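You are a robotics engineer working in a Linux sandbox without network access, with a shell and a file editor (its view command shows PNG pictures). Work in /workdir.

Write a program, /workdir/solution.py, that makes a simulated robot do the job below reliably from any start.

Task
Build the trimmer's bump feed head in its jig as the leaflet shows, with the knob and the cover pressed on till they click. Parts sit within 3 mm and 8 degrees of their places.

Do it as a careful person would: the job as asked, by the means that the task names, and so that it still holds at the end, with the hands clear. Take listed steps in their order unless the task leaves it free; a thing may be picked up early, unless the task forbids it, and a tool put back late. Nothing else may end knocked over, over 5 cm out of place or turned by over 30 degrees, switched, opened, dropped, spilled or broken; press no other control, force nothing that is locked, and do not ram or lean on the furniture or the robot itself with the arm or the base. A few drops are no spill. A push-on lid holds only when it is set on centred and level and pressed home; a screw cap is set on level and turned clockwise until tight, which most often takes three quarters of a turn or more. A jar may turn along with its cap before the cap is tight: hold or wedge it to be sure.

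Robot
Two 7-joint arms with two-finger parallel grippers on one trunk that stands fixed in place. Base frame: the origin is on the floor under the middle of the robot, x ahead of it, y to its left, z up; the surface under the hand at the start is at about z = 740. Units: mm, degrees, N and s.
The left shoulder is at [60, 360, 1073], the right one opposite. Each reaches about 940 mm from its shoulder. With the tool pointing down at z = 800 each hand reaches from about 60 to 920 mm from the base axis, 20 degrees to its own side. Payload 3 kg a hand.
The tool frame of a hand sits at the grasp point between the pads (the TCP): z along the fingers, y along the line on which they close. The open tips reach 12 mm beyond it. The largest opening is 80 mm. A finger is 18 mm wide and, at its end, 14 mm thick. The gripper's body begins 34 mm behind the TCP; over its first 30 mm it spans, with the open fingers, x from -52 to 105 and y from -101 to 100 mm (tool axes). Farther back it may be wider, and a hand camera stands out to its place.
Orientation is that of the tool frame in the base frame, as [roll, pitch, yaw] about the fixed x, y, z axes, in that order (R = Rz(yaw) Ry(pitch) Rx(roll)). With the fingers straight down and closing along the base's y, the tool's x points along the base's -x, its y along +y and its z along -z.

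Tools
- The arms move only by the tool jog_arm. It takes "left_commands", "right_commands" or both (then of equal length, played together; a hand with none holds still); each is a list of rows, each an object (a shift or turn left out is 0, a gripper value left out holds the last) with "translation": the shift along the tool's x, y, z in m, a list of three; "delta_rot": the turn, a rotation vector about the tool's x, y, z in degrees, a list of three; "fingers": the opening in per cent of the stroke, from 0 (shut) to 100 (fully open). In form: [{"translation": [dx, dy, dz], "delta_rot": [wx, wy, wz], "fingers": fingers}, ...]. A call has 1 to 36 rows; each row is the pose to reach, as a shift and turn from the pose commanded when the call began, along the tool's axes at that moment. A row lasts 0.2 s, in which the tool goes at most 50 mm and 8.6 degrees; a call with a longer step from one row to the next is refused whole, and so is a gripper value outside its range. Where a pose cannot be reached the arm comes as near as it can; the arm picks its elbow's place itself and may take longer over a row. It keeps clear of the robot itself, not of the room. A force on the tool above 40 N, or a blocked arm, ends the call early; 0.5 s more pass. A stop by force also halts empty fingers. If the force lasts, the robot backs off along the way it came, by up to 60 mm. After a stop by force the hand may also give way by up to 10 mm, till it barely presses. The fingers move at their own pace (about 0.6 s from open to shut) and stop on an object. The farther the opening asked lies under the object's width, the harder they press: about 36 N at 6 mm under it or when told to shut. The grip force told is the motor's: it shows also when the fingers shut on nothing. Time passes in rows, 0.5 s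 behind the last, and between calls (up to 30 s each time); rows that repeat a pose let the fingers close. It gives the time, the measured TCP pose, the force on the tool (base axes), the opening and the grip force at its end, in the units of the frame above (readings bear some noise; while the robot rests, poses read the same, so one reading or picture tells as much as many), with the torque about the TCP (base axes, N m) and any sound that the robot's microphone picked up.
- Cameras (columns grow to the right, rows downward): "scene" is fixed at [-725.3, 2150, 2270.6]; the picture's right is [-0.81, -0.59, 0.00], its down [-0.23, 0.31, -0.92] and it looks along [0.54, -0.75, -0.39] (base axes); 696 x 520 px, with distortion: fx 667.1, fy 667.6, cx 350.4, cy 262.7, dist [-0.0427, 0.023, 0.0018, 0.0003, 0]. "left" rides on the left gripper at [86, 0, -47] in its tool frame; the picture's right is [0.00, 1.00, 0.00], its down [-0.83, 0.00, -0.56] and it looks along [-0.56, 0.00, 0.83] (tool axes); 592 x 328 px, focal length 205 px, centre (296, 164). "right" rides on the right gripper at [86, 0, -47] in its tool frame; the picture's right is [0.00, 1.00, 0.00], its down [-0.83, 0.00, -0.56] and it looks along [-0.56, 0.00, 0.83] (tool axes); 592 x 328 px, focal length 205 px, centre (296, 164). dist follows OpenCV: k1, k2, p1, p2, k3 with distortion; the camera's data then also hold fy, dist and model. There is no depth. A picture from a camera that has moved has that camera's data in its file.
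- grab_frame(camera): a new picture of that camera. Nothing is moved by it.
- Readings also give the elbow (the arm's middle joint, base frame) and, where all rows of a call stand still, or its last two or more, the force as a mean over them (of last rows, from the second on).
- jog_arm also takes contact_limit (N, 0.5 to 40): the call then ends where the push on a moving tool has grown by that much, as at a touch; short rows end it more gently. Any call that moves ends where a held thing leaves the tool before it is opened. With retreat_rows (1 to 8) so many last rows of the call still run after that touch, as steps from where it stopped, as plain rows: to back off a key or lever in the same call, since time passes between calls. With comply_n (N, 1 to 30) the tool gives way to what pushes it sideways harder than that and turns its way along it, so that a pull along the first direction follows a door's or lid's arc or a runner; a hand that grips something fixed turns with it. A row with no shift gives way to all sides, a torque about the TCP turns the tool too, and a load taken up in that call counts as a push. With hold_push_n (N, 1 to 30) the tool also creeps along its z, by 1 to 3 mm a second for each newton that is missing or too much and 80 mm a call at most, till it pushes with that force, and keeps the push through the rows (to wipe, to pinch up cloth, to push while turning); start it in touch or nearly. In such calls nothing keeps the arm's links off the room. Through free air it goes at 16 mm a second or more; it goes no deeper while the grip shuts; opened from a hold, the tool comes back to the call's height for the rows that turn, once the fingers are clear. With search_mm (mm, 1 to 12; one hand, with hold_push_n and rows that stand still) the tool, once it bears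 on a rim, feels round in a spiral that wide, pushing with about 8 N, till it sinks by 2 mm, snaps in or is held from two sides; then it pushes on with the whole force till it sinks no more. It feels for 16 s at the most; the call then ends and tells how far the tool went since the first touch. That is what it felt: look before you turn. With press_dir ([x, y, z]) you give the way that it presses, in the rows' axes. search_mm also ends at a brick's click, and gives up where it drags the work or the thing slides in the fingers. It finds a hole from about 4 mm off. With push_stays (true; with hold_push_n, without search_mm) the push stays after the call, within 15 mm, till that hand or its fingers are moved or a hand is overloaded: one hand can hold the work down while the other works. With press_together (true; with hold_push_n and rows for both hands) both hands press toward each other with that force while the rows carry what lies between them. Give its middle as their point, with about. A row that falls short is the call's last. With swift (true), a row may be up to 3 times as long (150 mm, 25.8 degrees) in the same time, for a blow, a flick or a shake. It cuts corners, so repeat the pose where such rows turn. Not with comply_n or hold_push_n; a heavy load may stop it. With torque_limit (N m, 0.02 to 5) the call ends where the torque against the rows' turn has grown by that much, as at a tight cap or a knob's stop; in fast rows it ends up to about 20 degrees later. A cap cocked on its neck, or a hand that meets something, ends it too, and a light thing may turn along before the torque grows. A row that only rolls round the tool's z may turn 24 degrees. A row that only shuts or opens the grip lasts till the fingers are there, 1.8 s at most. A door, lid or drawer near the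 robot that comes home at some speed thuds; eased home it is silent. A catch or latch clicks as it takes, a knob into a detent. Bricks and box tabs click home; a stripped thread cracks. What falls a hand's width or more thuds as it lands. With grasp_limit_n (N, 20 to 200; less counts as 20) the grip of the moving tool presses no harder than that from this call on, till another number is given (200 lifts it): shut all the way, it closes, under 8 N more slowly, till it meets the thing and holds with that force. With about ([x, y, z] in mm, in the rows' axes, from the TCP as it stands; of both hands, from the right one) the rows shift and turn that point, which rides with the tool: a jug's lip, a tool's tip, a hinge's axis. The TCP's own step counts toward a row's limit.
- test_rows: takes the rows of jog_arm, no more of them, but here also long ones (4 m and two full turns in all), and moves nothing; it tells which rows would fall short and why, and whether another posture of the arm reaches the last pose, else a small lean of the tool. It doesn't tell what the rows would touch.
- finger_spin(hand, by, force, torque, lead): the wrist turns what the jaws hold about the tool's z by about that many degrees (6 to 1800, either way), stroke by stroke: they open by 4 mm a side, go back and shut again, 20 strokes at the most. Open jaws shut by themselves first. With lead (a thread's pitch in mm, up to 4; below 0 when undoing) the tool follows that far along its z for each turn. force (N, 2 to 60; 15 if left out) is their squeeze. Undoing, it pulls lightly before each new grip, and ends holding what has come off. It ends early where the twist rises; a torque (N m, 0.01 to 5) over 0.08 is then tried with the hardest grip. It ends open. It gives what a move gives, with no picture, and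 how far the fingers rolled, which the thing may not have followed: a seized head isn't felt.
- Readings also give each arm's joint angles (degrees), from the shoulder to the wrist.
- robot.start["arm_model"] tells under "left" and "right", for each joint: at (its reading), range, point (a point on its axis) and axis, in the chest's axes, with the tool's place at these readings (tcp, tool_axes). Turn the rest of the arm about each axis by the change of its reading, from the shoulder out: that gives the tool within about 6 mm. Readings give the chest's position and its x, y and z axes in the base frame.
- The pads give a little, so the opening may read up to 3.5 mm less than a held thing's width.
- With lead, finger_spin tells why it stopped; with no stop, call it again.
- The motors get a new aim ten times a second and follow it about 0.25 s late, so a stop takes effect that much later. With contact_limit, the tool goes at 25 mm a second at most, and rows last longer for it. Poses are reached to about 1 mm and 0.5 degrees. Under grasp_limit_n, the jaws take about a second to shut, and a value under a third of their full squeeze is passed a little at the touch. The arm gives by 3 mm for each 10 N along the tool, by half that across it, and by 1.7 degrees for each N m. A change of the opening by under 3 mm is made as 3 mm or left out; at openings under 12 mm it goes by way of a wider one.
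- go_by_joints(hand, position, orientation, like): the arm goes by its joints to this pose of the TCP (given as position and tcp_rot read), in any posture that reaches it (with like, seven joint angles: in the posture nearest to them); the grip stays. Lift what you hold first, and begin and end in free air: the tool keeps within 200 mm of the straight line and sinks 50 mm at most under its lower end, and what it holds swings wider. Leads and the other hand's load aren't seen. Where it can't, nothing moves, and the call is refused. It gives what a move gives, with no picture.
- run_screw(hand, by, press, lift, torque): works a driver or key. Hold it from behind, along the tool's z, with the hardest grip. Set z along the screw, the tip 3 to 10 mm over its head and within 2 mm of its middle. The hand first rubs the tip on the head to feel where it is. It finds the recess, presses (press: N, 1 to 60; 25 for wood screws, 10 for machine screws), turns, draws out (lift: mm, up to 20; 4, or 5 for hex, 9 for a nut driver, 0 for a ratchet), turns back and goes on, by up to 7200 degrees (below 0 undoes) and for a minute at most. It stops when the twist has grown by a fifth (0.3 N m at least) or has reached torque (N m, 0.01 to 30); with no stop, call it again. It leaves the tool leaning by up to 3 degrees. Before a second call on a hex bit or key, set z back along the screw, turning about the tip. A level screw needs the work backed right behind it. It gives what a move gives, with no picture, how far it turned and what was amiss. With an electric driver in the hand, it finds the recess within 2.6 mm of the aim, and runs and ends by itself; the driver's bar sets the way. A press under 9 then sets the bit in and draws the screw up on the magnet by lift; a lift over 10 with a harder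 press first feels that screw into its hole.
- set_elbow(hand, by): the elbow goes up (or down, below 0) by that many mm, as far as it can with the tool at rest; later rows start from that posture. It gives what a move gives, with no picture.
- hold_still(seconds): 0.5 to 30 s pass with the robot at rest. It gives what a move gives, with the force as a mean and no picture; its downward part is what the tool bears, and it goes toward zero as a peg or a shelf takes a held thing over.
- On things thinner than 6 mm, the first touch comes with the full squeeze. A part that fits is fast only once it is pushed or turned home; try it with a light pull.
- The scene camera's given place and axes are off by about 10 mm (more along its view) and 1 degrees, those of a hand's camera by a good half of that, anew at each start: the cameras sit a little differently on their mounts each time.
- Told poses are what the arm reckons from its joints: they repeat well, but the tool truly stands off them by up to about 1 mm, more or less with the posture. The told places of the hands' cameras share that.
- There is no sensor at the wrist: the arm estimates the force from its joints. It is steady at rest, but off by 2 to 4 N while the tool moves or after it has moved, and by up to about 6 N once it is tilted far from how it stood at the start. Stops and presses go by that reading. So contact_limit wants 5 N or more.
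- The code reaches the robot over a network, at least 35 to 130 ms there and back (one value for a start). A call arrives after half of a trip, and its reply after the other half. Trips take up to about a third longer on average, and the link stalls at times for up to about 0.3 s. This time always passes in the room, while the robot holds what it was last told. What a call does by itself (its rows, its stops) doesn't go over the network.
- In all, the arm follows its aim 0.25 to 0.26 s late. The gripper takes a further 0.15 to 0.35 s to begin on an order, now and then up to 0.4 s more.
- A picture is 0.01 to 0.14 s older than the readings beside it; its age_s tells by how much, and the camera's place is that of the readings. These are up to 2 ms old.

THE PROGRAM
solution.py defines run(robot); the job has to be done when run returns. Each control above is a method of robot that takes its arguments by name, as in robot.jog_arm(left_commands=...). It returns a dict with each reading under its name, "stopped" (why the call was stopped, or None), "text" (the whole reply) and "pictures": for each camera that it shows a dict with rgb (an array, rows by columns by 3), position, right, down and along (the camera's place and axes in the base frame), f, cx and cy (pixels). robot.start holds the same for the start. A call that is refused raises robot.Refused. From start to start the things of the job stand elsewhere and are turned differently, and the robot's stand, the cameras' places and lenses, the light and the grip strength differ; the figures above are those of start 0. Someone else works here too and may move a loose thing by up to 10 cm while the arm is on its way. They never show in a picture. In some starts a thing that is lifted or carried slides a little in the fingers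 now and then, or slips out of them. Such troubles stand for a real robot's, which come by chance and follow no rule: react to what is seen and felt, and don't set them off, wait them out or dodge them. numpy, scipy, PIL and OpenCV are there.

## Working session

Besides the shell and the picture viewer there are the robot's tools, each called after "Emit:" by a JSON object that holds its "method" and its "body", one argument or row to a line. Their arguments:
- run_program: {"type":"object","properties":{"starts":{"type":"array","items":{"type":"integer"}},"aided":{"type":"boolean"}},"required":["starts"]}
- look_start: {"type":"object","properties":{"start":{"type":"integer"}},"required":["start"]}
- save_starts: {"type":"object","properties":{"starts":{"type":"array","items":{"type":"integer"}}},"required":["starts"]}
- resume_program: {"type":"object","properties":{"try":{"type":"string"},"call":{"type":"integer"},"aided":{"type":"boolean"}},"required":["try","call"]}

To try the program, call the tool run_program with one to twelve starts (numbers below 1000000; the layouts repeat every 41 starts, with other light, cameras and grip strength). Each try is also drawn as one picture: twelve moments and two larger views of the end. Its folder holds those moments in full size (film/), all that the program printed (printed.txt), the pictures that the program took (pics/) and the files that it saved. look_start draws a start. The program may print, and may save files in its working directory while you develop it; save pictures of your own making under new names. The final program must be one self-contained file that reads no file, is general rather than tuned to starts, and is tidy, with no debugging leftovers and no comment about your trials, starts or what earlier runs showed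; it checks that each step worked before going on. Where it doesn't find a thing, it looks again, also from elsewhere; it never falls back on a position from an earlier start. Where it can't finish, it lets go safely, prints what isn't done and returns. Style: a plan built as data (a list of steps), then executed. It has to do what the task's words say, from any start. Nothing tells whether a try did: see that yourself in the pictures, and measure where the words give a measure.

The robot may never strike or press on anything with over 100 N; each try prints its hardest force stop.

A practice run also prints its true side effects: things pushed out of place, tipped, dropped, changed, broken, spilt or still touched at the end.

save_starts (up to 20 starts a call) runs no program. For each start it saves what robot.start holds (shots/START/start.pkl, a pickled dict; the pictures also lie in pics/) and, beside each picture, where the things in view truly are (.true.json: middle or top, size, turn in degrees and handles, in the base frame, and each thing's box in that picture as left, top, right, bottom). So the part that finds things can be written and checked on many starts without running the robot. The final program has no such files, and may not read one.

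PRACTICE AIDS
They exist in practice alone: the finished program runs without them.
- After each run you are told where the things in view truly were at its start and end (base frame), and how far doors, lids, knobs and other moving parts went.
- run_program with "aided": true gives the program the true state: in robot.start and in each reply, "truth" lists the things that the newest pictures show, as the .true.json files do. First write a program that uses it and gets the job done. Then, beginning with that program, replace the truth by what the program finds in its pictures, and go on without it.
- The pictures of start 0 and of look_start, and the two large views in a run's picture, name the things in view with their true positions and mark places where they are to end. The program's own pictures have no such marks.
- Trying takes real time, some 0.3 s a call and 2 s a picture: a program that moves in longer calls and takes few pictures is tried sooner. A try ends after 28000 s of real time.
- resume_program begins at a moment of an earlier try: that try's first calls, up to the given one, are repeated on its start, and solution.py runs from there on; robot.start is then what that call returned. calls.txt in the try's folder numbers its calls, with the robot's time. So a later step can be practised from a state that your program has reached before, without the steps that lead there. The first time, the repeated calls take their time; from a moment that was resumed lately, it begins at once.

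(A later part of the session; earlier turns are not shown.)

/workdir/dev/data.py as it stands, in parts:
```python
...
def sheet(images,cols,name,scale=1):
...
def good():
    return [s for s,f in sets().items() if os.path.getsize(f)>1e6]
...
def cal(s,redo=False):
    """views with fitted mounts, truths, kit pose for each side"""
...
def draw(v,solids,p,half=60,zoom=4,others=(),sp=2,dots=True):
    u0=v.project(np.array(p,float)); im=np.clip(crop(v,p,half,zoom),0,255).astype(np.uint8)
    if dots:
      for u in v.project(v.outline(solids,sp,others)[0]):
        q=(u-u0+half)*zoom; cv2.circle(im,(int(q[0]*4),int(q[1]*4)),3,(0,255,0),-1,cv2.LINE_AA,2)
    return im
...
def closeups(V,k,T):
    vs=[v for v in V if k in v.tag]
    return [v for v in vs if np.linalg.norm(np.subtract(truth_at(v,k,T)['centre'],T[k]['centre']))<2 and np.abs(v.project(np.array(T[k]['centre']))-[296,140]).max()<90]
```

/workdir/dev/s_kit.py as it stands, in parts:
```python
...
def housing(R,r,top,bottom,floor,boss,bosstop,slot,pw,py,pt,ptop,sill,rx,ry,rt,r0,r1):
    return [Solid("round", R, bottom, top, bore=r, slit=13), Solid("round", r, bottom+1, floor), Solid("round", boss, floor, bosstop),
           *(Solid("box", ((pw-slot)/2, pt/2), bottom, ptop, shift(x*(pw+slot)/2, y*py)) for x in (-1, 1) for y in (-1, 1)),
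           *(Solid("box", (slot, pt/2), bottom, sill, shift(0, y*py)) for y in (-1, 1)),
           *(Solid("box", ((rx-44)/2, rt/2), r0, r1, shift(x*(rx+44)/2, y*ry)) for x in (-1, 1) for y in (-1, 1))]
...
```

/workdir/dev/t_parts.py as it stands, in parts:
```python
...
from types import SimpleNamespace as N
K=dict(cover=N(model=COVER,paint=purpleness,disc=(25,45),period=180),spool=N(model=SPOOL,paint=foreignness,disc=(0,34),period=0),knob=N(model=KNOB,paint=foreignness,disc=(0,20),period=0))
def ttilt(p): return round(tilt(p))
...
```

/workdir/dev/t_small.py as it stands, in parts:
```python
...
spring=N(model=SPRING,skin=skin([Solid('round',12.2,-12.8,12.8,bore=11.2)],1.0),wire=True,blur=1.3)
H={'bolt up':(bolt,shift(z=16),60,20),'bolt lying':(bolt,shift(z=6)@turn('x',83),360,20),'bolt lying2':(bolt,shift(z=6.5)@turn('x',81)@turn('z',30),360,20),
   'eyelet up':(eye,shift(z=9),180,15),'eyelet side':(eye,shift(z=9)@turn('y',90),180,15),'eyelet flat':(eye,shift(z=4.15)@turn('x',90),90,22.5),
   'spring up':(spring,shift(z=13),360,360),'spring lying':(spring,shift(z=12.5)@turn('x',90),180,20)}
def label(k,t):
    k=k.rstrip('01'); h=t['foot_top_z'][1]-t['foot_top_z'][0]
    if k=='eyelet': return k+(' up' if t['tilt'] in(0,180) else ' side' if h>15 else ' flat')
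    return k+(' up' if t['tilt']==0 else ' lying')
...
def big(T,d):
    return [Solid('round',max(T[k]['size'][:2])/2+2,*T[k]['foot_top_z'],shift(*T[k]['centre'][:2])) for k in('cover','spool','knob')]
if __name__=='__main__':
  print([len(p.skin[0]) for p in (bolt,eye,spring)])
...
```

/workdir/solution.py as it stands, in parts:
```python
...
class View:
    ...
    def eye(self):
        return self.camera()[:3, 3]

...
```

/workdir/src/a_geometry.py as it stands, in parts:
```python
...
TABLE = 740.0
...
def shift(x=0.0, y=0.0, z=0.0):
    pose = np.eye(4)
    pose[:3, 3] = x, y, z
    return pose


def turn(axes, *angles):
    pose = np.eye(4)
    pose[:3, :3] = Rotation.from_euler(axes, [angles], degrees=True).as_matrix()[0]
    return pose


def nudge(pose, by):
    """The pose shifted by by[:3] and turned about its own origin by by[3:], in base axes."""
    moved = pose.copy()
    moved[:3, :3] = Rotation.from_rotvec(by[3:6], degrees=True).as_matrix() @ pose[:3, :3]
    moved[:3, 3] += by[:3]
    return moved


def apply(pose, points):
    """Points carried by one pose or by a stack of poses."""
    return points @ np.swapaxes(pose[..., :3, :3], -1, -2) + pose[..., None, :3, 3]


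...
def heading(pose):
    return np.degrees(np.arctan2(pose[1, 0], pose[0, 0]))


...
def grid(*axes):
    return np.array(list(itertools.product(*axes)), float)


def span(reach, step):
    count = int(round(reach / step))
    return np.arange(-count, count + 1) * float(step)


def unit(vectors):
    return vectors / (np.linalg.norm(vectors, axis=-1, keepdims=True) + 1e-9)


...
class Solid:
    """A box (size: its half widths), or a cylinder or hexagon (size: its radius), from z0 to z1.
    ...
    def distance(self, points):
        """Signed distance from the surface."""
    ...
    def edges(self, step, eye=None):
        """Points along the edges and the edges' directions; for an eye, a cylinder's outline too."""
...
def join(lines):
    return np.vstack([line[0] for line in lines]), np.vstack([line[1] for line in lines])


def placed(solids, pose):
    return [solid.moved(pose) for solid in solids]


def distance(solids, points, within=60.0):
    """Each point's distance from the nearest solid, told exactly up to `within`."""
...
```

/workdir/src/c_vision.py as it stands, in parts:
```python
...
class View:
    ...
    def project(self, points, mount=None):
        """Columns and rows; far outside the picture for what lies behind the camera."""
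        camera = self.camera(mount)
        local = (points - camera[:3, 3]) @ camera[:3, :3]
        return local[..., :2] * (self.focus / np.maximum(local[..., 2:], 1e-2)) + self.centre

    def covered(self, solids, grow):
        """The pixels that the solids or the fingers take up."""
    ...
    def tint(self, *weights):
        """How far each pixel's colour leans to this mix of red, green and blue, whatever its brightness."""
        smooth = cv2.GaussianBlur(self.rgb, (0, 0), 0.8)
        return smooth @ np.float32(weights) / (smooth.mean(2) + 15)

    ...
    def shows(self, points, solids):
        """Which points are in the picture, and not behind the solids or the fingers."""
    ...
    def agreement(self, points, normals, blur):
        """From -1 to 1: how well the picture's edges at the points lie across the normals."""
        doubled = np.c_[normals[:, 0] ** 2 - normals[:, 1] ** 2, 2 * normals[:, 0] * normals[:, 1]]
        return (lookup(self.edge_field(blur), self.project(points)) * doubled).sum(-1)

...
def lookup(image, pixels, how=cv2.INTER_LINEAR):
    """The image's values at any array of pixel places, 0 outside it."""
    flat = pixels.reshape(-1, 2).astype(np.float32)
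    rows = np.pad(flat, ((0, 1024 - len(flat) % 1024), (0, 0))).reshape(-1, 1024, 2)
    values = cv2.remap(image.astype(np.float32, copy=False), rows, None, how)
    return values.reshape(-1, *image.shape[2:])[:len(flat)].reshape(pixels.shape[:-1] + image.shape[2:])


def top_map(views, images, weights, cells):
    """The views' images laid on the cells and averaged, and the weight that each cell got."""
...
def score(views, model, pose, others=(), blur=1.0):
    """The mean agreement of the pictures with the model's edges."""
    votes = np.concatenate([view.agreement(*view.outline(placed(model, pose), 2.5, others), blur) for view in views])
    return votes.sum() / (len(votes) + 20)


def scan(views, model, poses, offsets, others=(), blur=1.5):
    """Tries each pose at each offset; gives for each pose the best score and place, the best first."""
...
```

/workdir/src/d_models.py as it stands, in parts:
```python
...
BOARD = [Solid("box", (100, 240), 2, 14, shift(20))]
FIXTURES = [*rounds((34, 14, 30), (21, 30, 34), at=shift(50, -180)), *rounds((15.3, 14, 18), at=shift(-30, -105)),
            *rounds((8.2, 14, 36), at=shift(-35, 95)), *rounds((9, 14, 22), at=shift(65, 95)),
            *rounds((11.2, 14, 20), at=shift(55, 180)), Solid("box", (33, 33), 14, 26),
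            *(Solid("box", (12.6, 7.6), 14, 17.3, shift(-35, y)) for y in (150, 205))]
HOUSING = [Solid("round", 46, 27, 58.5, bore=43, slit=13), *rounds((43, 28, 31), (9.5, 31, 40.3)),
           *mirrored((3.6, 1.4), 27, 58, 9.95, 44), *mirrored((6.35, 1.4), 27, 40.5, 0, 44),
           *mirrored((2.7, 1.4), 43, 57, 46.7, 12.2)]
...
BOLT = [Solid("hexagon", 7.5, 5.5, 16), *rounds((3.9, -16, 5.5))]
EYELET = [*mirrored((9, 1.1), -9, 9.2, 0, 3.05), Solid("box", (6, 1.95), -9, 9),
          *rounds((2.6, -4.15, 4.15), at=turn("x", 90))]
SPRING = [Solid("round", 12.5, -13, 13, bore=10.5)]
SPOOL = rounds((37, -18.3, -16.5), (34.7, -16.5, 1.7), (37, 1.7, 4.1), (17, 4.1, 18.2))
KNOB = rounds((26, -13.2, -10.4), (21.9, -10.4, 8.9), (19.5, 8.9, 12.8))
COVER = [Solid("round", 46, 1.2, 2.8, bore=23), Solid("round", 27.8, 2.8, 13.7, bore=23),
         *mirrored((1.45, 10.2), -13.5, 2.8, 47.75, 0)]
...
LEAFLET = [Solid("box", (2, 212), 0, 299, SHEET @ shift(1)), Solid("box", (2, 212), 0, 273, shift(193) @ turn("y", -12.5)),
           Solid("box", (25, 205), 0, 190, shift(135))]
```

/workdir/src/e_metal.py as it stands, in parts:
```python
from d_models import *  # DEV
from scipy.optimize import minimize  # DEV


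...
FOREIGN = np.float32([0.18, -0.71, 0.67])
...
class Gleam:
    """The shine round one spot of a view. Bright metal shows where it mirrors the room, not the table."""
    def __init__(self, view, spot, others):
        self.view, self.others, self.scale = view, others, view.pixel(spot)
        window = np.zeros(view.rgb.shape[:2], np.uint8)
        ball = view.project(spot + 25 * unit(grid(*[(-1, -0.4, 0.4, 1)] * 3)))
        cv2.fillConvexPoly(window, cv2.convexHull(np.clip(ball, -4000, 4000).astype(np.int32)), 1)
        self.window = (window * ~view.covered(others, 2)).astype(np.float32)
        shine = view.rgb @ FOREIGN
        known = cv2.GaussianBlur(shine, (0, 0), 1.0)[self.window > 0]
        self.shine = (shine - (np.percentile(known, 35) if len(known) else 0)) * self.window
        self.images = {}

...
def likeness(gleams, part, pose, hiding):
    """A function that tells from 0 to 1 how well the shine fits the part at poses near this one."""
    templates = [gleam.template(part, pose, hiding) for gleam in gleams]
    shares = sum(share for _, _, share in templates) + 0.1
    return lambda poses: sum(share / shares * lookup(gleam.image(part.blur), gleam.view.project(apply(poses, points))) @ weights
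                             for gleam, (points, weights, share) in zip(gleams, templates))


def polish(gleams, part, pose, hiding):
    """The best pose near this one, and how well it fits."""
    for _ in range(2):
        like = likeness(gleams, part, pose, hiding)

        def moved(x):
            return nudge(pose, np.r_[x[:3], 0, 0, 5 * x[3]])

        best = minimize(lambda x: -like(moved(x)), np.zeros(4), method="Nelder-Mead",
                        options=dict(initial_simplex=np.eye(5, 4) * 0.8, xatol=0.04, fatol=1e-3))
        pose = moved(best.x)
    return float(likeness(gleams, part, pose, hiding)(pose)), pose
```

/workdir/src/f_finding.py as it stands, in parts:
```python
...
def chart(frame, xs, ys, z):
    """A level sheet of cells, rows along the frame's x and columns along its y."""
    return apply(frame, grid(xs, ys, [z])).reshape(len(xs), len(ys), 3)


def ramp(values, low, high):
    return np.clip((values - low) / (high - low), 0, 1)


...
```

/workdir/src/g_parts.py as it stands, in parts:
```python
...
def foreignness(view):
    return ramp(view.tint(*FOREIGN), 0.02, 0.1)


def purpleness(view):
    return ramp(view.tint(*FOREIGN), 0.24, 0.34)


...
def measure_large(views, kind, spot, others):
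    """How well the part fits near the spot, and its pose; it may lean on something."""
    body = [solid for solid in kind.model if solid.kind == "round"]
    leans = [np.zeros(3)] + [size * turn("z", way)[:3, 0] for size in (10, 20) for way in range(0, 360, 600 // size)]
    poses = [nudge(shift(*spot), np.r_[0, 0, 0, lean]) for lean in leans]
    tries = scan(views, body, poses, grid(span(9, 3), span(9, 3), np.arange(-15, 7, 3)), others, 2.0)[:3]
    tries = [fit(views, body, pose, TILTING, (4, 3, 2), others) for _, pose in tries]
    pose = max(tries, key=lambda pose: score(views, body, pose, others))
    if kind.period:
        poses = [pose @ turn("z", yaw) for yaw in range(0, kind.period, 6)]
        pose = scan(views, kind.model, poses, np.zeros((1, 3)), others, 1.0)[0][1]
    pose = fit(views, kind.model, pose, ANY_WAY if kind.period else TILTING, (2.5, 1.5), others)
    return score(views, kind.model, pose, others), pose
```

View /workdir/pics/a.png

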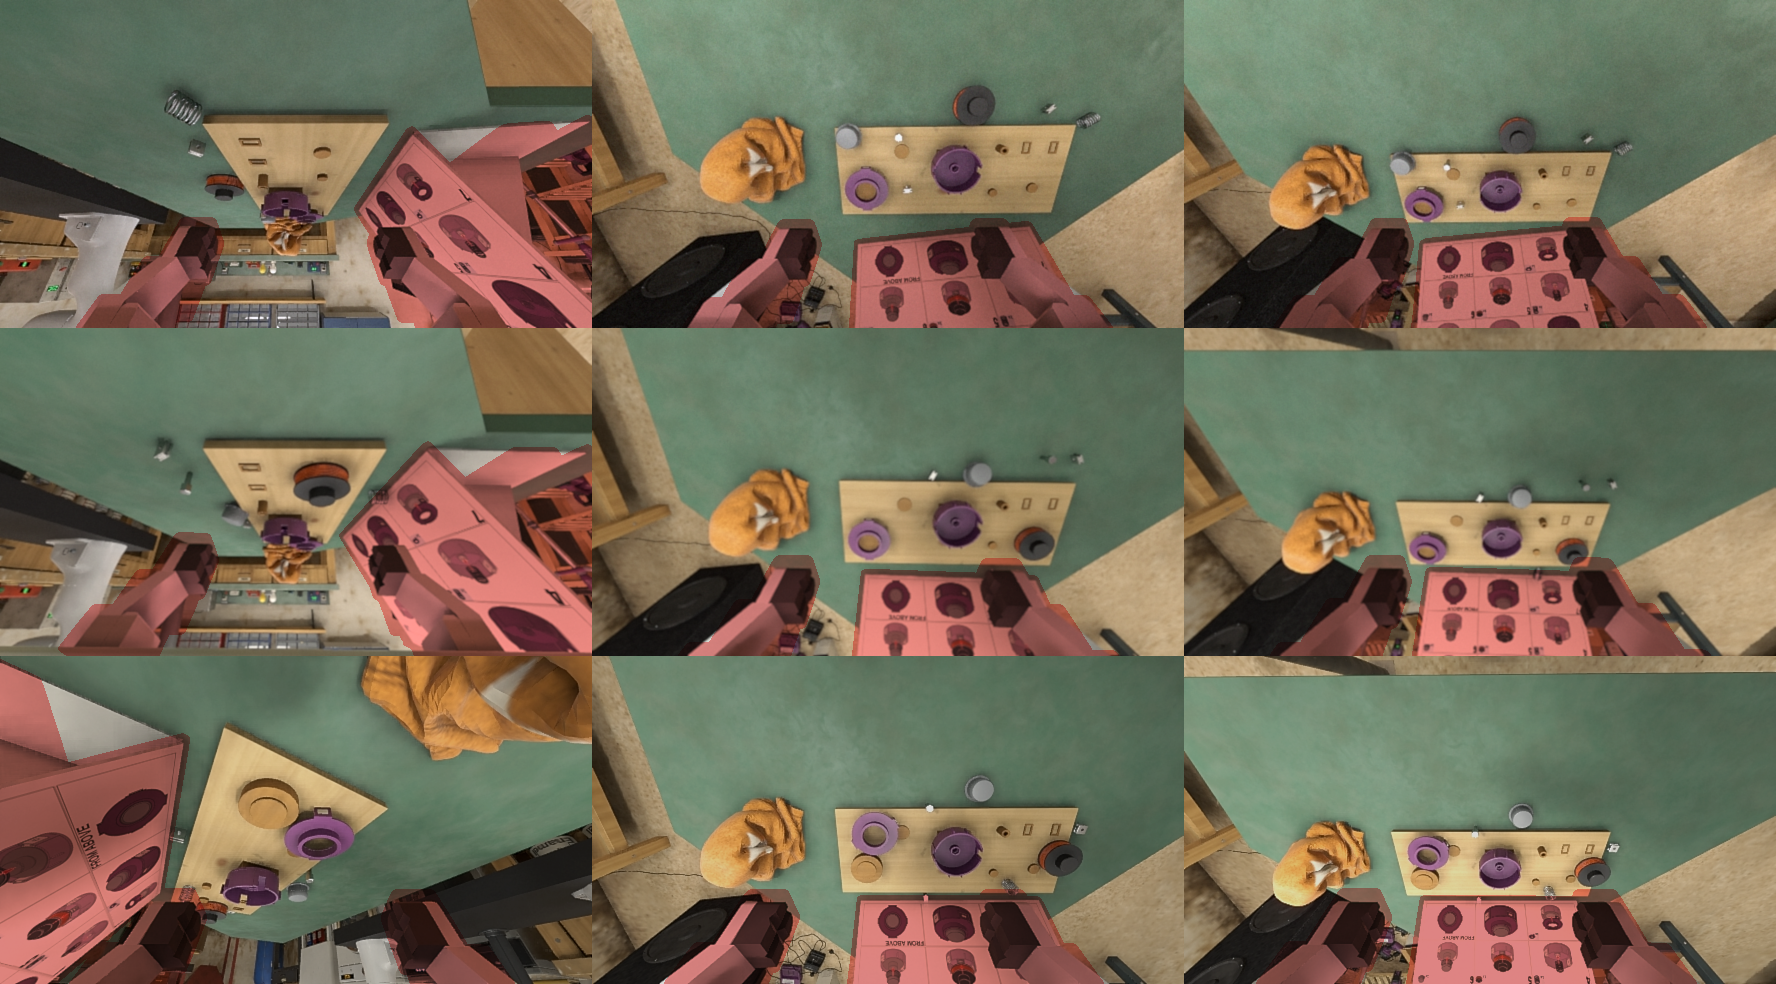

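```bash
cd /workdir && python3 - <<'E'
p='src/d_models.py'; t=open(p).read()
t=t.replace('''           Solid("box", (25, 205), 0, 190, shift(135))]''','''           Solid("box", (25, 205), 0, 190, shift(135)), Solid("box", (96, 212), 0, 3, shift(97))]''')
open(p,'w').write(t)

p='src/e_metal.py'; t=open(p).read()
t=t.replace("from scipy.optimize import minimize  # DEV\n","")
t=t[:t.index('def polish')]+'''def polish(gleams, part, pose, hiding):
    """The best pose near this one, and how well it fits."""
    for step in (0.9, 0.45, 0.2):
        shifts = grid(span(2 * step, step), span(2 * step, step), span(step, step))
        poses = np.repeat([nudge(pose, [0, 0, 0, 0, 0, yaw]) for yaw in span(10 * step, 5 * step)], len(shifts), 0)
        poses[:, :3, 3] += np.tile(shifts, (5, 1))
        pose = poses[likeness(gleams, part, pose, hiding)(poses).argmax()]
    return float(likeness(gleams, part, pose, hiding)(pose)), pose
'''
open(p,'w').write(t)

p='src/g_parts.py'; t=open(p).read()
t=t.replace('''def purpleness(view):''','''def greyness(view):
    return foreignness(view) * (1 - purpleness(view))


def purpleness(view):''')
t=t.replace('''        poses = [pose @ turn("z", yaw) for yaw in range(0, kind.period, 6)]
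        pose = scan(views, kind.model, poses, np.zeros((1, 3)), others, 1.0)[0][1]
''','''        poses = np.array([pose @ turn("z", yaw) for yaw in range(0, kind.period, 3)])
        lugs = np.vstack([solid.edges(3)[0] for solid in kind.model if solid.kind == "box"])
        painted, _ = top_map(views, [kind.paint(view) for view in views],
                             [~view.covered(others[:1], 2) * np.float32(1) for view in views], apply(poses, lugs))
        pose = poses[painted.mean(1).argmax()]
''')
open(p,'w').write(t)
E
sed -i 's/paint=foreignness/paint=greyness/g' dev/t_parts.py
cd dev && python3 t_parts.py | grep -v ^leaflet
```

```text
123  | cover 0.76 [1. 0. 3.] q0.52 [-0. -0.  1.] t0/0 y0 | spool 0.82 [-1.  0.  2.] q0.50 [-0.  1.  0.] t0/0 | knob 0.76 [ 0. -1. 11.] q0.55 [-0. -0.  0.] t1/0
      0.80 bolt d1 z2 | 0.76 eyelet0 d1 z0 | 0.75 eyelet1 d2 z-2 | 0.65 spring d7 z-7 | 0.37 spring d15 z-15 | 0.31 ?[ 210. -196.   52.] | 0.29 ?[-88. 222.  40.] | 0.25 ?[186. 250.  24.] 7.5
124  | cover 0.53 [1. 0. 3.] q0.49 [-1.  0.  1.] t1/0 y-2 | spool 0.60 [-125. -397.   -2.] q0.19 [-124. -393.   -3.] t8/17 | knob 0.45 [-61.  78. -13.] q0.12 [-51.  71. -11.] t22/0
      0.57 bolt d8 z-2 | 0.56 eyelet1 d1 z0 | 0.51 eyelet0 d0 z0 | 0.45 ?[ 76. 270.  40.] | 0.45 ?[ 88. 240.  36.] | 0.42 ?[ 68. 232.  40.] | 0.42 ?[ 96. 262.  28.] | 0.40 ?[ 44. 274.  24.] 7.7
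125  | cover 0.71 [1. 0. 3.] q0.51 [-0.  0.  1.] t1/0 y0 | spool 0.66 [0. 0. 6.] q0.50 [ 0. -0.  1.] t12/13 | knob 0.77 [63. 55. 13.] q0.53 [60. 55.  8.] t18/0
      0.79 bolt d1 z2 | 0.70 eyelet0 d2 z2 | 0.58 spring d2 z-11 | 0.57 eyelet1 d1 z0 | 0.32 ?[136. 110.  48.] | 0.27 ?[232. 370.  40.] | 0.27 ?[  80. -102.   28.] | 0.26 ?[128. 152.  52.] 7.0
127  | cover 0.52 [ 1.  0. -2.] q0.47 [0. 2. 0.] t19/19 y-81 | spool 0.79 [1. 0. 6.] q0.57 [-0.  1.  1.] t1/0 | knob 0.72 [-1. -2.  5.] q0.40 [-2. -1. -1.] t16/18
      0.75 bolt d1 z0 | 0.74 eyelet1 d1 z0 | 0.70 eyelet0 d0 z0 | 0.66 spring d6 z-12 | 0.48 ?[ 130. -238.   12.] | 0.48 ?[  34. -254.   12.] | 0.40 ?[ -72. -152.   28.] | 0.33 ?[ 132. -260.    4.] 6.9
128  | cover 0.48 [-1.  0.  5.] q0.47 [1. 1. 0.] t11/11 y-4 | spool 0.64 [-220. -172.  -14.] q0.21 [-215. -169.  -12.] t21/17 | knob 0.42 [221. 158.  31.] q0.25 [214. 166.  27.] t25/0
      0.79 eyelet0 d1 z-1 | 0.72 bolt d1 z2 | 0.66 eyelet1 d1 z0 | 0.63 ?[ 86. 282.  20.] | 0.53 ?[108. 282.  28.] | 0.51 ?[128. 248.  32.] | 0.51 spring d1 z-17 | 0.46 ?[128. 270.  24.] 6.6
130  | cover 0.65 [1. 1. 3.] q0.46 [1. 1. 1.] t11/11 y0 | spool 0.58 [0. 1. 4.] q0.49 [1. 0. 1.] t16/16 | knob 0.78 [-1.  0. 11.] q0.49 [-0.  1.  0.] t0/0
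      0.76 bolt d2 z2 | 0.74 eyelet1 d1 z-2 | 0.70 eyelet0 d1 z0 | 0.67 spring d6 z-22 | 0.43 ?[-136.  -66.    4.] | 0.31 ?[112. 238.  52.] | 0.30 ?[-94. -48.  52.] | 0.30 ?[  36. -120.    8.] 6.7
131  | cover 0.55 [0. 0. 6.] q0.47 [-0. -1.  1.] t9/8 y-2 | spool 0.59 [  63. -319.   -3.] q0.19 [  73. -319.  -12.] t4/19 | knob 0.49 [-60. 302.  17.] q0.20 [-71. 309.  14.] t22/0
      0.73 eyelet1 d2 z0 | 0.72 eyelet0 d2 z2 | 0.72 bolt d6 z-8 | 0.63 ?[ 28. 276.  20.] | 0.58 spring d9 z-14 | 0.56 ?[ 54. 276.  32.] | 0.51 ?[108. -68.  52.] | 0.49 ?[100. -46.  36.] 7.2
132  | cover 0.66 [0. 0. 6.] q0.45 [-1.  0.  1.] t9/8 y-4 | spool 0.74 [ 58. -69.  14.] q0.51 [ 58. -69.   9.] t12/0 | knob 0.77 [0. 1. 4.] q0.42 [ 0.  1. -0.] t19/20
      0.76 bolt d2 z2 | 0.74 eyelet1 d2 z0 | 0.57 spring d8 z-16 | 0.41 ?[160.  58.  52.] | 0.39 ?[158.  84.  40.] | 0.37 ?[156. 112.  28.] | 0.37 ?[ 116. -172.   12.] | 0.34 eyelet0 d4 z-2 7.1
133  | cover 0.67 [-2.  2.  6.] q0.44 [0. 1. 1.] t3/3 y-1 | spool 0.76 [-1. -2.  6.] q0.50 [-0. -1.  0.] t1/0 | knob 0.76 [ 1. -1.  7.] q0.48 [-0. -0.  1.] t1/0
      0.78 eyelet1 d2 z-1 | 0.75 bolt d9 z-2 | 0.73 eyelet0 d1 z0 | 0.53 spring d7 z-8 | 0.51 bolt d13 z-6 | 0.35 ?[ 106. -210.   16.] | 0.28 ?[  84. -180.   44.] | 0.27 ?[ 82. 216.  52.] 7.0
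134  | cover 0.62 [-2. -2.  3.] q0.50 [-1. -0. -0.] t10/11 y-0 | spool 0.72 [-1.  0.  6.] q0.55 [-0.  0.  0.] t1/0 | knob 0.78 [0. 2. 5.] q0.45 [0. 1. 0.] t19/20
      0.76 bolt d2 z-2 | 0.75 eyelet1 d0 z0 | 0.71 spring d3 z-1 | 0.67 eyelet0 d8 z3 | 0.59 ?[126. 180.  36.] | 0.33 ?[-40. 302.  16.] | 0.32 ?[114. 198.  52.] | 0.26 ?[ 18. 176.   8.] 7.6
135  | cover 0.52 [1. 0. 4.] q0.44 [-1. -0. -0.] t2/2 y7 | spool 0.61 [-1. -3.  6.] q0.53 [0. 0. 0.] t1/0 | knob 0.78 [ 48. -31.  13.] q0.50 [ 48. -32.   9.] t23/0
      0.54 bolt d0 z-2 | 0.47 eyelet0 d0 z0 | 0.42 spring d8 z-14 | 0.41 eyelet1 d2 z0 | 0.38 spring d13 z-14 | 0.29 ?[ -10. -132.   24.] | 0.20 ?[120.   4.  52.] | 0.19 ?[250. 332.  24.] 7.1
138  | cover 0.76 [1. 0. 3.] q0.51 [0. 1. 2.] t1/0 y-0 | spool 0.77 [-1. -3.  6.] q0.55 [ 1. -1.  1.] t2/0 | knob 0.81 [3. 1. 5.] q0.44 [ 0. -0.  0.] t19/20
      0.75 bolt d1 z0 | 0.72 eyelet1 d2 z2 | 0.68 eyelet0 d2 z2 | 0.54 spring d5 z-11 | 0.44 ?[146.  92.  40.] | 0.27 ?[132. 124.  52.] | 0.26 ?[ 236. -370.    4.] | 0.24 ?[-126.  142.   48.] 7.3
141  | cover 0.53 [1. 1. 5.] q0.37 [ 1. -1. -1.] t1/0 y1 | spool 0.67 [-1. -2.  6.] q0.49 [2. 0. 1.] t0/0 | knob 0.78 [0. 1. 7.] q0.46 [2. 0. 0.] t0/0
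      0.72 eyelet1 d5 z3 | 0.69 bolt d1 z0 | 0.51 ?[-10. 210.  48.] | 0.43 ?[ 96. 126.  28.] | 0.43 eyelet0 d6 z2 | 0.38 ?[ 128. -104.   52.] | 0.36 ?[130. -82.  40.] | 0.29 ?[ 92. 102.  52.] 7.0
142  | cover 0.54 [ 1. -3.  3.] q0.48 [ 0. -2.  1.] t0/0 y-0 | spool 0.72 [-1.  0.  2.] q0.56 [-1. -0.  0.] t0/0 | knob 0.80 [ 0. -2. 11.] q0.53 [ 0. -2.  1.] t1/0
      0.77 eyelet0 d3 z-1 | 0.73 bolt d1 z-2 | 0.72 eyelet1 d2 z-1 | 0.60 ?[-114.  150.   48.] | 0.50 spring d7 z-20 | 0.29 ?[-110.  128.   28.] | 0.27 ?[ 26. 204.  40.] | 0.24 ?[ 230. -316.   52.] 7.2
143  | cover 0.66 [-1.  0.  3.] q0.45 [ 0. -2.  0.] t1/0 y0 | spool 0.80 [-2.  0.  6.] q0.47 [0. 0. 2.] t1/0 | knob 0.75 [-4. -1. 11.] q0.39 [ 1. -1.  1.] t18/18
      0.79 eyelet0 d4 z3 | 0.78 bolt d1 z0 | 0.68 eyelet1 d1 z0 | 0.60 ?[ 48. -66.  32.] | 0.46 ?[ 48. -88.  20.] | 0.33 ?[-74. 154.  28.] | 0.31 ?[-110.  176.    4.] | 0.26 ?[-56. 142.  44.] 7.2
144  | cover 0.56 [ 1. -3.  3.] q0.41 [-0.  0.  1.] t1/0 y-2 | spool 0.62 [-1.  1.  2.] q0.55 [-1.  1.  1.] t0/0 | knob 0.79 [-1.  0. 11.] q0.50 [-1. -1.  1.] t0/0
      0.61 eyelet0 d1 z2 | 0.61 bolt d1 z2 | 0.51 spring d1 z-7 | 0.49 eyelet1 d0 z0 | 0.32 ?[166. 272.  12.] | 0.25 ?[ 216. -310.   52.] | 0.25 ?[194. 240.  24.] | 0.25 ?[142. 238.  28.] 6.9
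148  | cover 0.74 [1. 0. 3.] q0.43 [-1.  1. -0.] t0/0 y-0 | spool 0.65 [-175. -360.  -15.] q0.18 [-173. -360.  -15.] t20/18 | knob 0.51 [ -1. 240.  -8.] q0.08 [  2. 246. -23.] t21/20
      0.73 bolt d11 z-10 | 0.70 eyelet1 d1 z0 | 0.69 eyelet0 d1 z0 | 0.59 spring d6 z2 | 0.50 ?[138. -48.  52.] | 0.46 ?[ 72. 228.  44.] | 0.46 ?[ 94. 278.  24.] | 0.46 ?[ 52. 236.  40.] 6.9
151  | cover 0.63 [-1.  1.  6.] q0.49 [-1.  0.  1.] t9/8 y0 | spool 0.72 [-1.  0.  6.] q0.55 [1. 1. 1.] t0/0 | knob 0.77 [-1.  3. -2.] q0.48 [-0.  0.  1.] t22/23
      0.78 bolt d2 z0 | 0.69 eyelet1 d0 z2 | 0.68 eyelet0 d0 z2 | 0.54 spring d2 z-28 | 0.39 ?[18. 34. 12.] | 0.35 ?[32. 18.  4.] | 0.24 ?[-110.   96.   48.] | 0.23 ?[166. 224.  36.] 6.8
153  | cover 0.62 [-1.  0.  5.] q0.45 [-0. -2.  1.] t1/0 y-0 | spool 0.77 [1. 1. 2.] q0.55 [-0.  1.  0.] t0/0 | knob 0.79 [ 0.  0. 11.] q0.49 [-0. -2. -0.] t0/0
      0.77 bolt d0 z0 | 0.70 eyelet0 d1 z-2 | 0.67 eyelet1 d1 z0 | 0.66 spring d4 z-9 | 0.33 ?[ 212. -204.   52.] | 0.33 ?[ 186. -192.   52.] | 0.24 ?[114. 270.  40.] | 0.24 ?[ 178. -156.   52.] 7.4
156  | cover 0.55 [ 1. -3.  3.] q0.48 [-1. -0.  1.] t1/0 y-4 | spool 0.75 [-1. -3.  6.] q0.56 [ 0. -1.  1.] t1/0 | knob 0.76 [ 0. -1. 13.] q0.44 [-0. -1.  0.] t1/0
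      0.76 eyelet1 d6 z3 | 0.68 bolt d1 z0 | 0.65 eyelet0 d1 z-2 | 0.55 spring d6 z-16 | 0.34 ?[ 110. -100.   52.] | 0.31 ?[ 156. -106.    8.] | 0.27 ?[ -48. -124.   32.] | 0.26 ?[ 206. -370.   24.] 7.6
157  | cover 0.65 [0. 0. 6.] q0.48 [1. 1. 1.] t8/8 y-2 | spool 0.76 [1. 0. 6.] q0.58 [-0.  1.  0.] t1/0 | knob 0.74 [-1.  6.  5.] q0.52 [0. 2. 0.] t0/0
      0.78 bolt d1 z2 | 0.73 eyelet0 d4 z-1 | 0.72 eyelet1 d5 z-1 | 0.65 spring d6 z-28 | 0.48 ?[154. 182.  52.] | 0.37 ?[ -20. -216.    4.] | 0.29 ?[ 76. 170.  52.] | 0.28 ?[   8. -120.   28.] 7.8
161  | cover 0.76 [ 1. -3.  3.] q0.54 [-1. -2.  1.] t0/0 y2 | spool 0.65 [1. 0. 9.] q0.48 [-0.  1. -0.] t18/19 | knob 0.77 [-1. -4.  5.] q0.56 [-1. -1. -1.] t1/0
      0.76 bolt d1 z0 | 0.75 eyelet0 d1 z0 | 0.74 eyelet1 d0 z-2 | 0.54 spring d9 z-12 | 0.37 spring d12 z-16 | 0.29 ?[ 196. -196.   52.] | 0.29 ?[212. 230.  48.] | 0.27 ?[250. 272.  52.] 7.3
```

```bash
cd /workdir && cat > src/g_parts.py <<'E'
from f_finding import *  # DEV


# ---------------------------------------------------------------- finding the parts

def foreignness(view):
    return ramp(view.tint(*FOREIGN), 0.02, 0.1)


def purpleness(view):
    return ramp(view.tint(*FOREIGN), 0.24, 0.34)


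def greyness(view):
    return foreignness(view) * (1 - purpleness(view))


def darkness(view):
    return greyness(view) * ramp(view.rgb.mean(2), 140, 80)


@dataclass(eq=False)
class Kind:
    """A kind of part: how it looks, how it is held, and how it goes into the housing."""

    name: str
    model: list
    period: int  # the turn about its axis after which it is the same again; 0 if it is round
    faces: list  # pairs of faces to hold: (the yaws of the line between them, its length, half width, z0, z1)
    tips: float  # how low the fingertips may reach while it is fitted
    squeeze: float
    entry: float  # how far over its seat it first meets the assembly
    paint: object = None  # large parts: their colour,
    disc: tuple = ()  # and the radii between which they show it
    skin: tuple = ()  # metal parts: their surface,
    blur: float = 0.5
    wire: bool = False
    rests: tuple = ()  # and the ways they rest on a level top: (pose, period of its yaw, step, tilt it settles from)


ALL_ROUND = range(0, 180, 15)
KINDS = {kind.name: kind for kind in (
    Kind("cover", COVER, 180, [(ALL_ROUND, 55.6, 2, 2.8, 13.7)], 4.2, 40, 24, purpleness, (25, 45)),
    Kind("spool", SPOOL, 0, [(ALL_ROUND, 34, 2, 4.1, 18.2)], 6.2, 40, 24, darkness, (0, 34)),
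    Kind("knob", KNOB, 0, [(ALL_ROUND, 43.8, 2, -10.4, 8.9)], -4.5, 45, 16, greyness, (0, 20)),
    Kind("bolt", BOLT, 60, [((30, 90, 150), 13, 3.7, 5.5, 16), ((0, 60, 120), 15, 2, 5.5, 16)], 10, 30, 26,
         skin=skin(BOLT, 0.7), rests=((shift(z=16), 60, 20, 2), (shift(z=6) @ turn("x", 83), 360, 20, 2))),
    Kind("eyelet", EYELET, 180, [((90,), 8.3, 9, -9, 9), ((0,), 18, 4.1, -9, 9)], 0, 30, 19,
         skin=skin(EYELET[:3], 0.5), blur=0.4,
         rests=((shift(z=9), 180, 15, 4), (shift(z=9) @ turn("y", 90), 180, 15, 24),
                (shift(z=4.15) @ turn("x", 90), 180, 22.5, 15))),
    Kind("spring", SPRING, 0, [(ALL_ROUND, 25, 2, -13, 13)], 1, 20, 12,
         skin=skin([Solid("round", 12.2, -12.8, 12.8, bore=11.2)], 1.0), blur=1.3, wire=True,
         rests=((shift(z=13), 360, 360, 6), (shift(z=12.5) @ turn("x", 90), 180, 20, 22))))}


def floor_height(ground, points):
    """The height of the ground's highest top under each point."""
    heights = np.full(points.shape[:-1], TABLE)
    for solid in ground:
        level = points * [1, 1, 0] + solid.pose[:3, 3] * [0, 0, 1]
        heights = np.where(solid.distance(level) < 0, np.maximum(heights, solid.pose[2, 3] + solid.half), heights)
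    return heights


def layers(views, paint, known, kit, heights, step):
    """Cells in level layers over the work place, and how surely the views show this paint in each."""
    cells = np.array([chart(kit, span(250, step), span(370, step), z) for z in heights], np.float32)
    total = count = 0
    for view in views:
        free = ~view.covered(known, 3)
        weight = np.minimum(260 ** 2 / ((cells - np.float32(view.eye())) ** 2).sum(-1), 1.5)
        values = lookup(np.dstack([paint(view) * free, free]), view.project(cells))
        total, count = total + weight * values[..., 0], count + weight * values[..., 1]
    return cells, np.float32(total / (count + 0.4))


def peaks(cells, match, least, apart, count):
    found = []
    while match.max() > least and len(found) < count:
        found.append(cells.reshape(-1, 3)[match.argmax()].astype(float))
        print('   peak', round(float(match.max()), 2), found[-1].round())  # DEV
        match[np.linalg.norm((cells - found[-1])[..., :2], axis=-1) < apart] = 0
    return found


def spot_large(views, kind, known, kit):
    """Places with a disc of this part's size and colour, the clearest first."""
    step = 3
    cells, maps = layers(views, kind.paint, known, kit, range(16, 58, 6), step)
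    radius = np.linalg.norm(chart(np.eye(4), span(66, step), span(66, step), 0), axis=2)
    inside = (radius >= kind.disc[0]) & (radius < kind.disc[1])
    rim = (radius > kind.disc[1] + 6) & (radius < kind.disc[1] + 18)
    match = np.array([cv2.filter2D(layer, -1, np.float32(inside / inside.sum() - rim / rim.sum())) for layer in maps])
    return peaks(cells, match, 0.2, 50, 3)


def spot_small(views, known, ground, kit, count):
    """Places where something small shines, the clearest first."""
    cells, maps = layers(views, foreignness, known, kit, range(6, 54, 4), 2)
    match = ndimage.gaussian_filter(maps, (0, 1.5, 1.5)) - 0.8 * ndimage.uniform_filter(maps, (0, 25, 25))
    likely = match > 0.15
    over = cells[likely][:, 2] - floor_height(ground, cells[likely])
    match[likely] *= (over > 3) & (over < 37) & (distance(known, cells[likely] - [0, 0, 0.5] * over[:, None]) > 2)
    return peaks(cells, match, 0.15, 24, count)


def measure_large(views, kind, spot, others):
    """How well the part fits near the spot, and its pose; it may lean on something."""
    body = [solid for solid in kind.model if solid.kind == "round"]
    leans = [np.zeros(3)] + [size * turn("z", way)[:3, 0] for size in (10, 20) for way in range(0, 360, 600 // size)]
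    poses = [nudge(shift(*spot), np.r_[0, 0, 0, lean]) for lean in leans]
    tries = scan(views, body, poses, grid(span(9, 3), span(9, 3), np.arange(-15, 7, 3)), others, 2.0)[:3]
    tries = [fit(views, body, pose, TILTING, (4, 3, 2), others) for _, pose in tries]
    pose = max(tries, key=lambda pose: score(views, body, pose, others))
    if kind.period:
        poses = np.array([pose @ turn("z", yaw) for yaw in range(0, kind.period, 3)])
        lugs = np.vstack([solid.edges(3)[0] for solid in kind.model if solid.kind == "box"])
        painted, _ = top_map(views, [kind.paint(view) for view in views], [1 - view.blocked for view in views],
                             apply(poses, lugs))
        pose = poses[painted.mean(1).argmax()]
    pose = fit(views, kind.model, pose, ANY_WAY if kind.period else TILTING, (2.5, 1.5), others)
    return score(views, kind.model, pose, others), pose


def measure_small(views, kinds, spot, ground, others):
    """For each way that a part of these kinds may rest near the spot: how well it fits, the kind and the pose."""
    places = grid(spot[0] + span(10.5, 1.5), spot[1] + span(10.5, 1.5), [0])
    places[:, 2] = floor_height(ground, places)
    middle = np.r_[spot[:2], np.median(places[:, 2])]
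    gleams = [Gleam(view, middle + [0, 0, 14], others) for view in views]
    offsets, results = np.array([shift(*place) for place in places - middle]), []
    for kind in kinds:
        for rest, period, step, _ in kind.rests:
            tries = []
            for yaw in np.arange(0, period, step):
                pose = shift(*middle) @ turn("z", yaw) @ rest
                match = likeness(gleams, kind, pose, ground)(offsets @ pose)
                tries.append((match.max(), offsets[match.argmax()] @ pose))
            quality, pose = polish(gleams, kind, max(tries, key=lambda entry: entry[0])[1], ground)
            results.append((quality, kind, pose))
    return results
E
sed -i 's/ball = view.project(spot + 25 \*/ball = view.project(spot + 28 */' src/e_metal.py
cat > dev/t_small2.py <<'E'
from data import *
from g_parts import *
np.set_printoptions(precision=2)
from t_small import label,big
SM=[KINDS[n] for n in('bolt','eyelet','spring')]
names=['bolt up','bolt lying','eyelet up','eyelet side','eyelet flat','spring up','spring lying']
COIL=[Solid('round',11.6,z-2.3,z+2.3) for z in (-9,0,9)]
def coil(vs,pose,others,blur=1.0):
    pts,d=join([Solid('round',11.6,z-2.3,z+2.3).edges(1.5) for z in (-9.2,0,9.2)])
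    pts=apply(pose,pts); d=d@pose[:3,:3].T; tot=[]
    for v in vs:
        al=v.project(pts+.1*d)-v.project(pts); n=unit(al)[:,::-1]*[-1,1]; w=np.linalg.norm(al,axis=1)*v.shows(pts,others)
        tot.append(np.c_[v.agreement(pts,n,blur)*w,w])
    tot=np.vstack(tot).sum(0); return tot[0]/tot[1]
if __name__=='__main__':
  rng=np.random.default_rng(0)
  for s in sorted(good()):
    V,T=cal(s); L=T['leaflet']; lp=shift(*L['centre'][:2],740)@turn('z',L['yaw']+90)@shift(-96.5)
    for k in sys.argv[1:]:
        vs=closeups(V,k,T); t=T[k]
        if len(vs)<1: continue
        d=(vs[0].kit-T['kit'])[:3,3]; ground=placed(BOARD+FIXTURES,vs[0].kit); others=placed(HOUSING,vs[0].kit)+placed(LEAFLET,lp)+big(T,d)
        g=t['centre']+d+np.r_[rng.uniform(-6,6,2),0]; t0=time.time()
        res=measure_small(vs,SM,g,ground,others); q=np.array([r[0] for r in res]); b=q.argmax(); p=res[b][2]; Lb=label(k,t)
        print(s,f'{Lb:13s}','  ' if names[b]==Lb else 'XX',q,'err',(p[:3,3]-t['centre']-d).round(1),round((heading(p)-t['yaw']+45)%30-15,1),len(vs),round(time.time()-t0,1),end=' ')
        if k=='spring':
            print('coil',[round(coil(vs,r[2],others+ground),2) for r in res[-2:]],end=' ')
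            if 'lying' in Lb:
                c=[(coil(vs,nudge(p,[x,y,0,0,0,a]),others+ground),x,y,a) for x,y,a in grid(span(2,1),span(2,1),span(20,4))]; c=max(c); p2=nudge(p,[c[1],c[2],0,0,0,c[3]])
                print(round(c[0],2),(p2[:3,3]-t['centre']-d).round(1),round((heading(p2)-t['yaw']+45)%90-45,1),round((heading(p)-t['yaw']+45)%90-45,1),end='')
        print()
E
cd dev && python3 t_small2.py spring | sed 's/np.float64//g'
```

```text
123 spring lying     [0.31 0.54 0.42 0.47 0.52 0.68 0.74] err [ 1.6 -0.6  1.8] -10.5 3 4.0 coil [(0.13), (-0.05)] 0.02 [1.6 1.4 1.8] 39.5 19.5
124 spring up        [0.34 0.44 0.35 0.37 0.58 0.85 0.83] err [ 0.5 -0.1  0.3] 3.8 3 3.8 coil [(0.26), (0.05)] 
127 spring up        [0.31 0.48 0.37 0.4  0.58 0.84 0.81] err [ 0.1 -0.4  0.7] 4.8 3 3.9 coil [(0.28), (0.07)] 
128 spring lying     [0.4  0.45 0.48 0.44 0.52 0.58 0.61] err [ 3.5 10.7 -1.5] -11.0 3 4.1 coil [(0.02), (0.07)] 0.1 [ 1.5  8.7 -1.5] 5.0 -11.0
130 spring up        [0.41 0.47 0.39 0.43 0.52 0.83 0.81] err [0.3 0.  1.1] 7.0 3 3.8 coil [(0.23), (0.08)] 
131 spring up        [0.29 0.46 0.31 0.34 0.51 0.86 0.82] err [0.1 1.1 0.4] 11.5 3 3.6 coil [(0.31), (0.01)] 
132 spring up        [0.3  0.45 0.34 0.36 0.55 0.84 0.8 ] err [0.4 0.7 0.9] 2.0 3 3.8 coil [(0.29), (0.08)] 
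133 spring up        [0.3  0.48 0.34 0.38 0.58 0.83 0.8 ] err [0.2 0.6 0.6] -9.0 3 3.7 coil [(0.24), (0.1)] 
134 spring lying     [0.33 0.51 0.41 0.46 0.54 0.71 0.76] err [2.7 1.1 1.1] 11.2 3 3.9 coil [(0.1), (-0.06)] 0.03 [4.7 2.1 1.1] -38.8 -18.8
135 spring up        [0.34 0.46 0.37 0.4  0.58 0.87 0.85] err [ 0.4 -0.1  0.2] -6.2 3 3.9 coil [(0.3), (0.08)] 
141 spring up     XX [0.   0.48 0.33 0.37 0.51 0.75 0.79] err [ 0.2 -0.7 -2.1] 0.7 1 1.3 coil [(0.18), (-0.01)] 
142 spring up        [0.35 0.42 0.37 0.39 0.42 0.83 0.76] err [-0.1  0.3  0.7] 1.0 3 3.5 coil [(0.26), (0.01)] 
144 spring lying     [0.39 0.51 0.47 0.51 0.56 0.65 0.74] err [ 1.1 -1.4 -1.5] -2.8 3 3.6 coil [(0.0), (-0.02)] 0.01 [-0.9  0.6 -1.5] 1.2 -2.8
148 spring up        [0.32 0.45 0.35 0.37 0.56 0.86 0.82] err [-0.2 -0.2  1.3] -15.0 3 3.8 coil [(0.29), (0.02)] 
151 spring up        [0.35 0.44 0.35 0.39 0.5  0.87 0.82] err [-0.8  0.3  0. ] -4.2 3 3.8 coil [(0.26), (0.16)] 
153 spring lying     [0.34 0.46 0.36 0.41 0.43 0.58 0.68] err [ 1.2 -1.1  0.2] 12.5 3 3.5 coil [(0.05), (-0.04)] -0.01 [3.2 0.9 0.2] 32.5 12.5
156 spring up        [0.34 0.48 0.37 0.4  0.58 0.84 0.81] err [-0.3  0.1  0.5] -1.0 3 3.7 coil [(0.28), (0.05)] 
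157 spring up        [0.35 0.48 0.39 0.41 0.58 0.86 0.83] err [ 0.3 -0.1  0.6] -13.0 3 3.5 coil [(0.32), (0.03)] 
161 spring up        [0.24 0.46 0.32 0.35 0.57 0.86 0.81] err [0.  0.2 0.4] 0.0 3 3.4 coil [(0.28), (0.06)] 
```

```bash
cd /workdir/dev && cat > /tmp/v8.py <<'E'
import sys; sys.path.insert(0,'/workdir/dev')
from t_small2 import *
ims=[]
for s in (123,128,134,144,153):
    V,T=cal(s); L=T['leaflet']; lp=shift(*L['centre'][:2],740)@turn('z',L['yaw']+90)@shift(-96.5)
    k='spring'; vs=closeups(V,k,T); t=T[k]
    d=(vs[0].kit-T['kit'])[:3,3]; ground=placed(BOARD+FIXTURES,vs[0].kit); others=placed(HOUSING,vs[0].kit)+placed(LEAFLET,lp)+big(T,d)
    c=t['centre']+d
    sc=np.array([coil(vs,shift(*c)@turn('z',t['yaw']+a)@turn('x',90),others+ground) for a in range(0,180,10)])
    print(s,t,sc)
    G=[Gleam(v,c,others) for v in vs]
    print('   ',np.array([likeness(G,KINDS[k],p,ground)(p) for a in range(0,180,10) for p in [shift(*c)@turn('z',t['yaw']+a)@turn('x',90)]]))
    p=shift(*c)@turn('z',t['yaw']+10*sc.argmax())@turn('x',90)
    for v in vs: ims+= [draw(v,placed(SPRING,p),c,40,3,dots=False),draw(v,placed(SPRING,p),c,40,3)]
sheet(ims,6,'a')
E
python3 /tmp/v8.py
```

```text
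123 {'name': 'bump spring', 'centre': [606.0, 242.0, 752.0], 'size': [25.0, 25.0, 26.0], 'yaw': -147.0, 'tilt': 90, 'foot_top_z': [737.0, 767.0]} [ 0.26  0.23  0.2   0.13  0.07  0.03 -0.01 -0.04 -0.06 -0.06 -0.06 -0.05 -0.05 -0.    0.04  0.1   0.15  0.21]
    [0.66 0.66 0.67 0.68 0.69 0.69 0.69 0.7  0.7  0.71 0.71 0.72 0.72 0.71 0.7  0.68 0.67 0.66]
128 {'name': 'bump spring', 'centre': [804.0, 64.0, 752.0], 'size': [25.0, 25.0, 26.0], 'yaw': -99.0, 'tilt': 90, 'foot_top_z': [736.0, 769.0]} [0.14 0.12 0.11 0.09 0.09 0.06 0.04 0.02 0.01 0.02 0.01 0.   0.   0.   0.01 0.04 0.06 0.1 ]
    [0.49 0.49 0.5  0.52 0.54 0.54 0.53 0.53 0.53 0.53 0.53 0.53 0.53 0.53 0.53 0.52 0.51 0.5 ]
134 {'name': 'bump spring', 'centre': [653.0, 213.0, 752.0], 'size': [25.0, 25.0, 26.0], 'yaw': -9.0, 'tilt': 90, 'foot_top_z': [739.0, 765.0]} [ 0.25  0.2   0.16  0.12  0.05 -0.01 -0.03 -0.08 -0.07 -0.07 -0.07 -0.07 -0.04  0.01  0.05  0.11  0.17  0.22]
    [0.71 0.71 0.72 0.73 0.74 0.75 0.74 0.74 0.73 0.73 0.73 0.74 0.74 0.74 0.74 0.73 0.72 0.71]
144 {'name': 'bump spring', 'centre': [896.0, 289.0, 752.0], 'size': [25.0, 25.0, 26.0], 'yaw': 125.0, 'tilt': 90, 'foot_top_z': [737.0, 767.0]} [ 0.1   0.11  0.08  0.03 -0.   -0.01 -0.02 -0.02 -0.01 -0.01 -0.02 -0.03 -0.   -0.    0.02  0.06  0.06  0.1 ]
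    [0.69 0.69 0.7  0.7  0.71 0.72 0.73 0.74 0.75 0.74 0.74 0.73 0.72 0.72 0.71 0.7  0.7  0.7 ]
153 {'name': 'bump spring', 'centre': [776.0, 154.0, 752.0], 'size': [25.0, 25.0, 26.0], 'yaw': -178.0, 'tilt': 90, 'foot_top_z': [734.0, 769.0]} [ 0.26  0.23  0.18  0.11  0.06  0.01 -0.03 -0.06 -0.06 -0.04 -0.05 -0.05 -0.03  0.01  0.06  0.11  0.16  0.22]
    [0.66 0.66 0.66 0.66 0.66 0.67 0.68 0.69 0.69 0.69 0.69 0.7  0.69 0.68 0.68 0.67 0.67 0.66]
```

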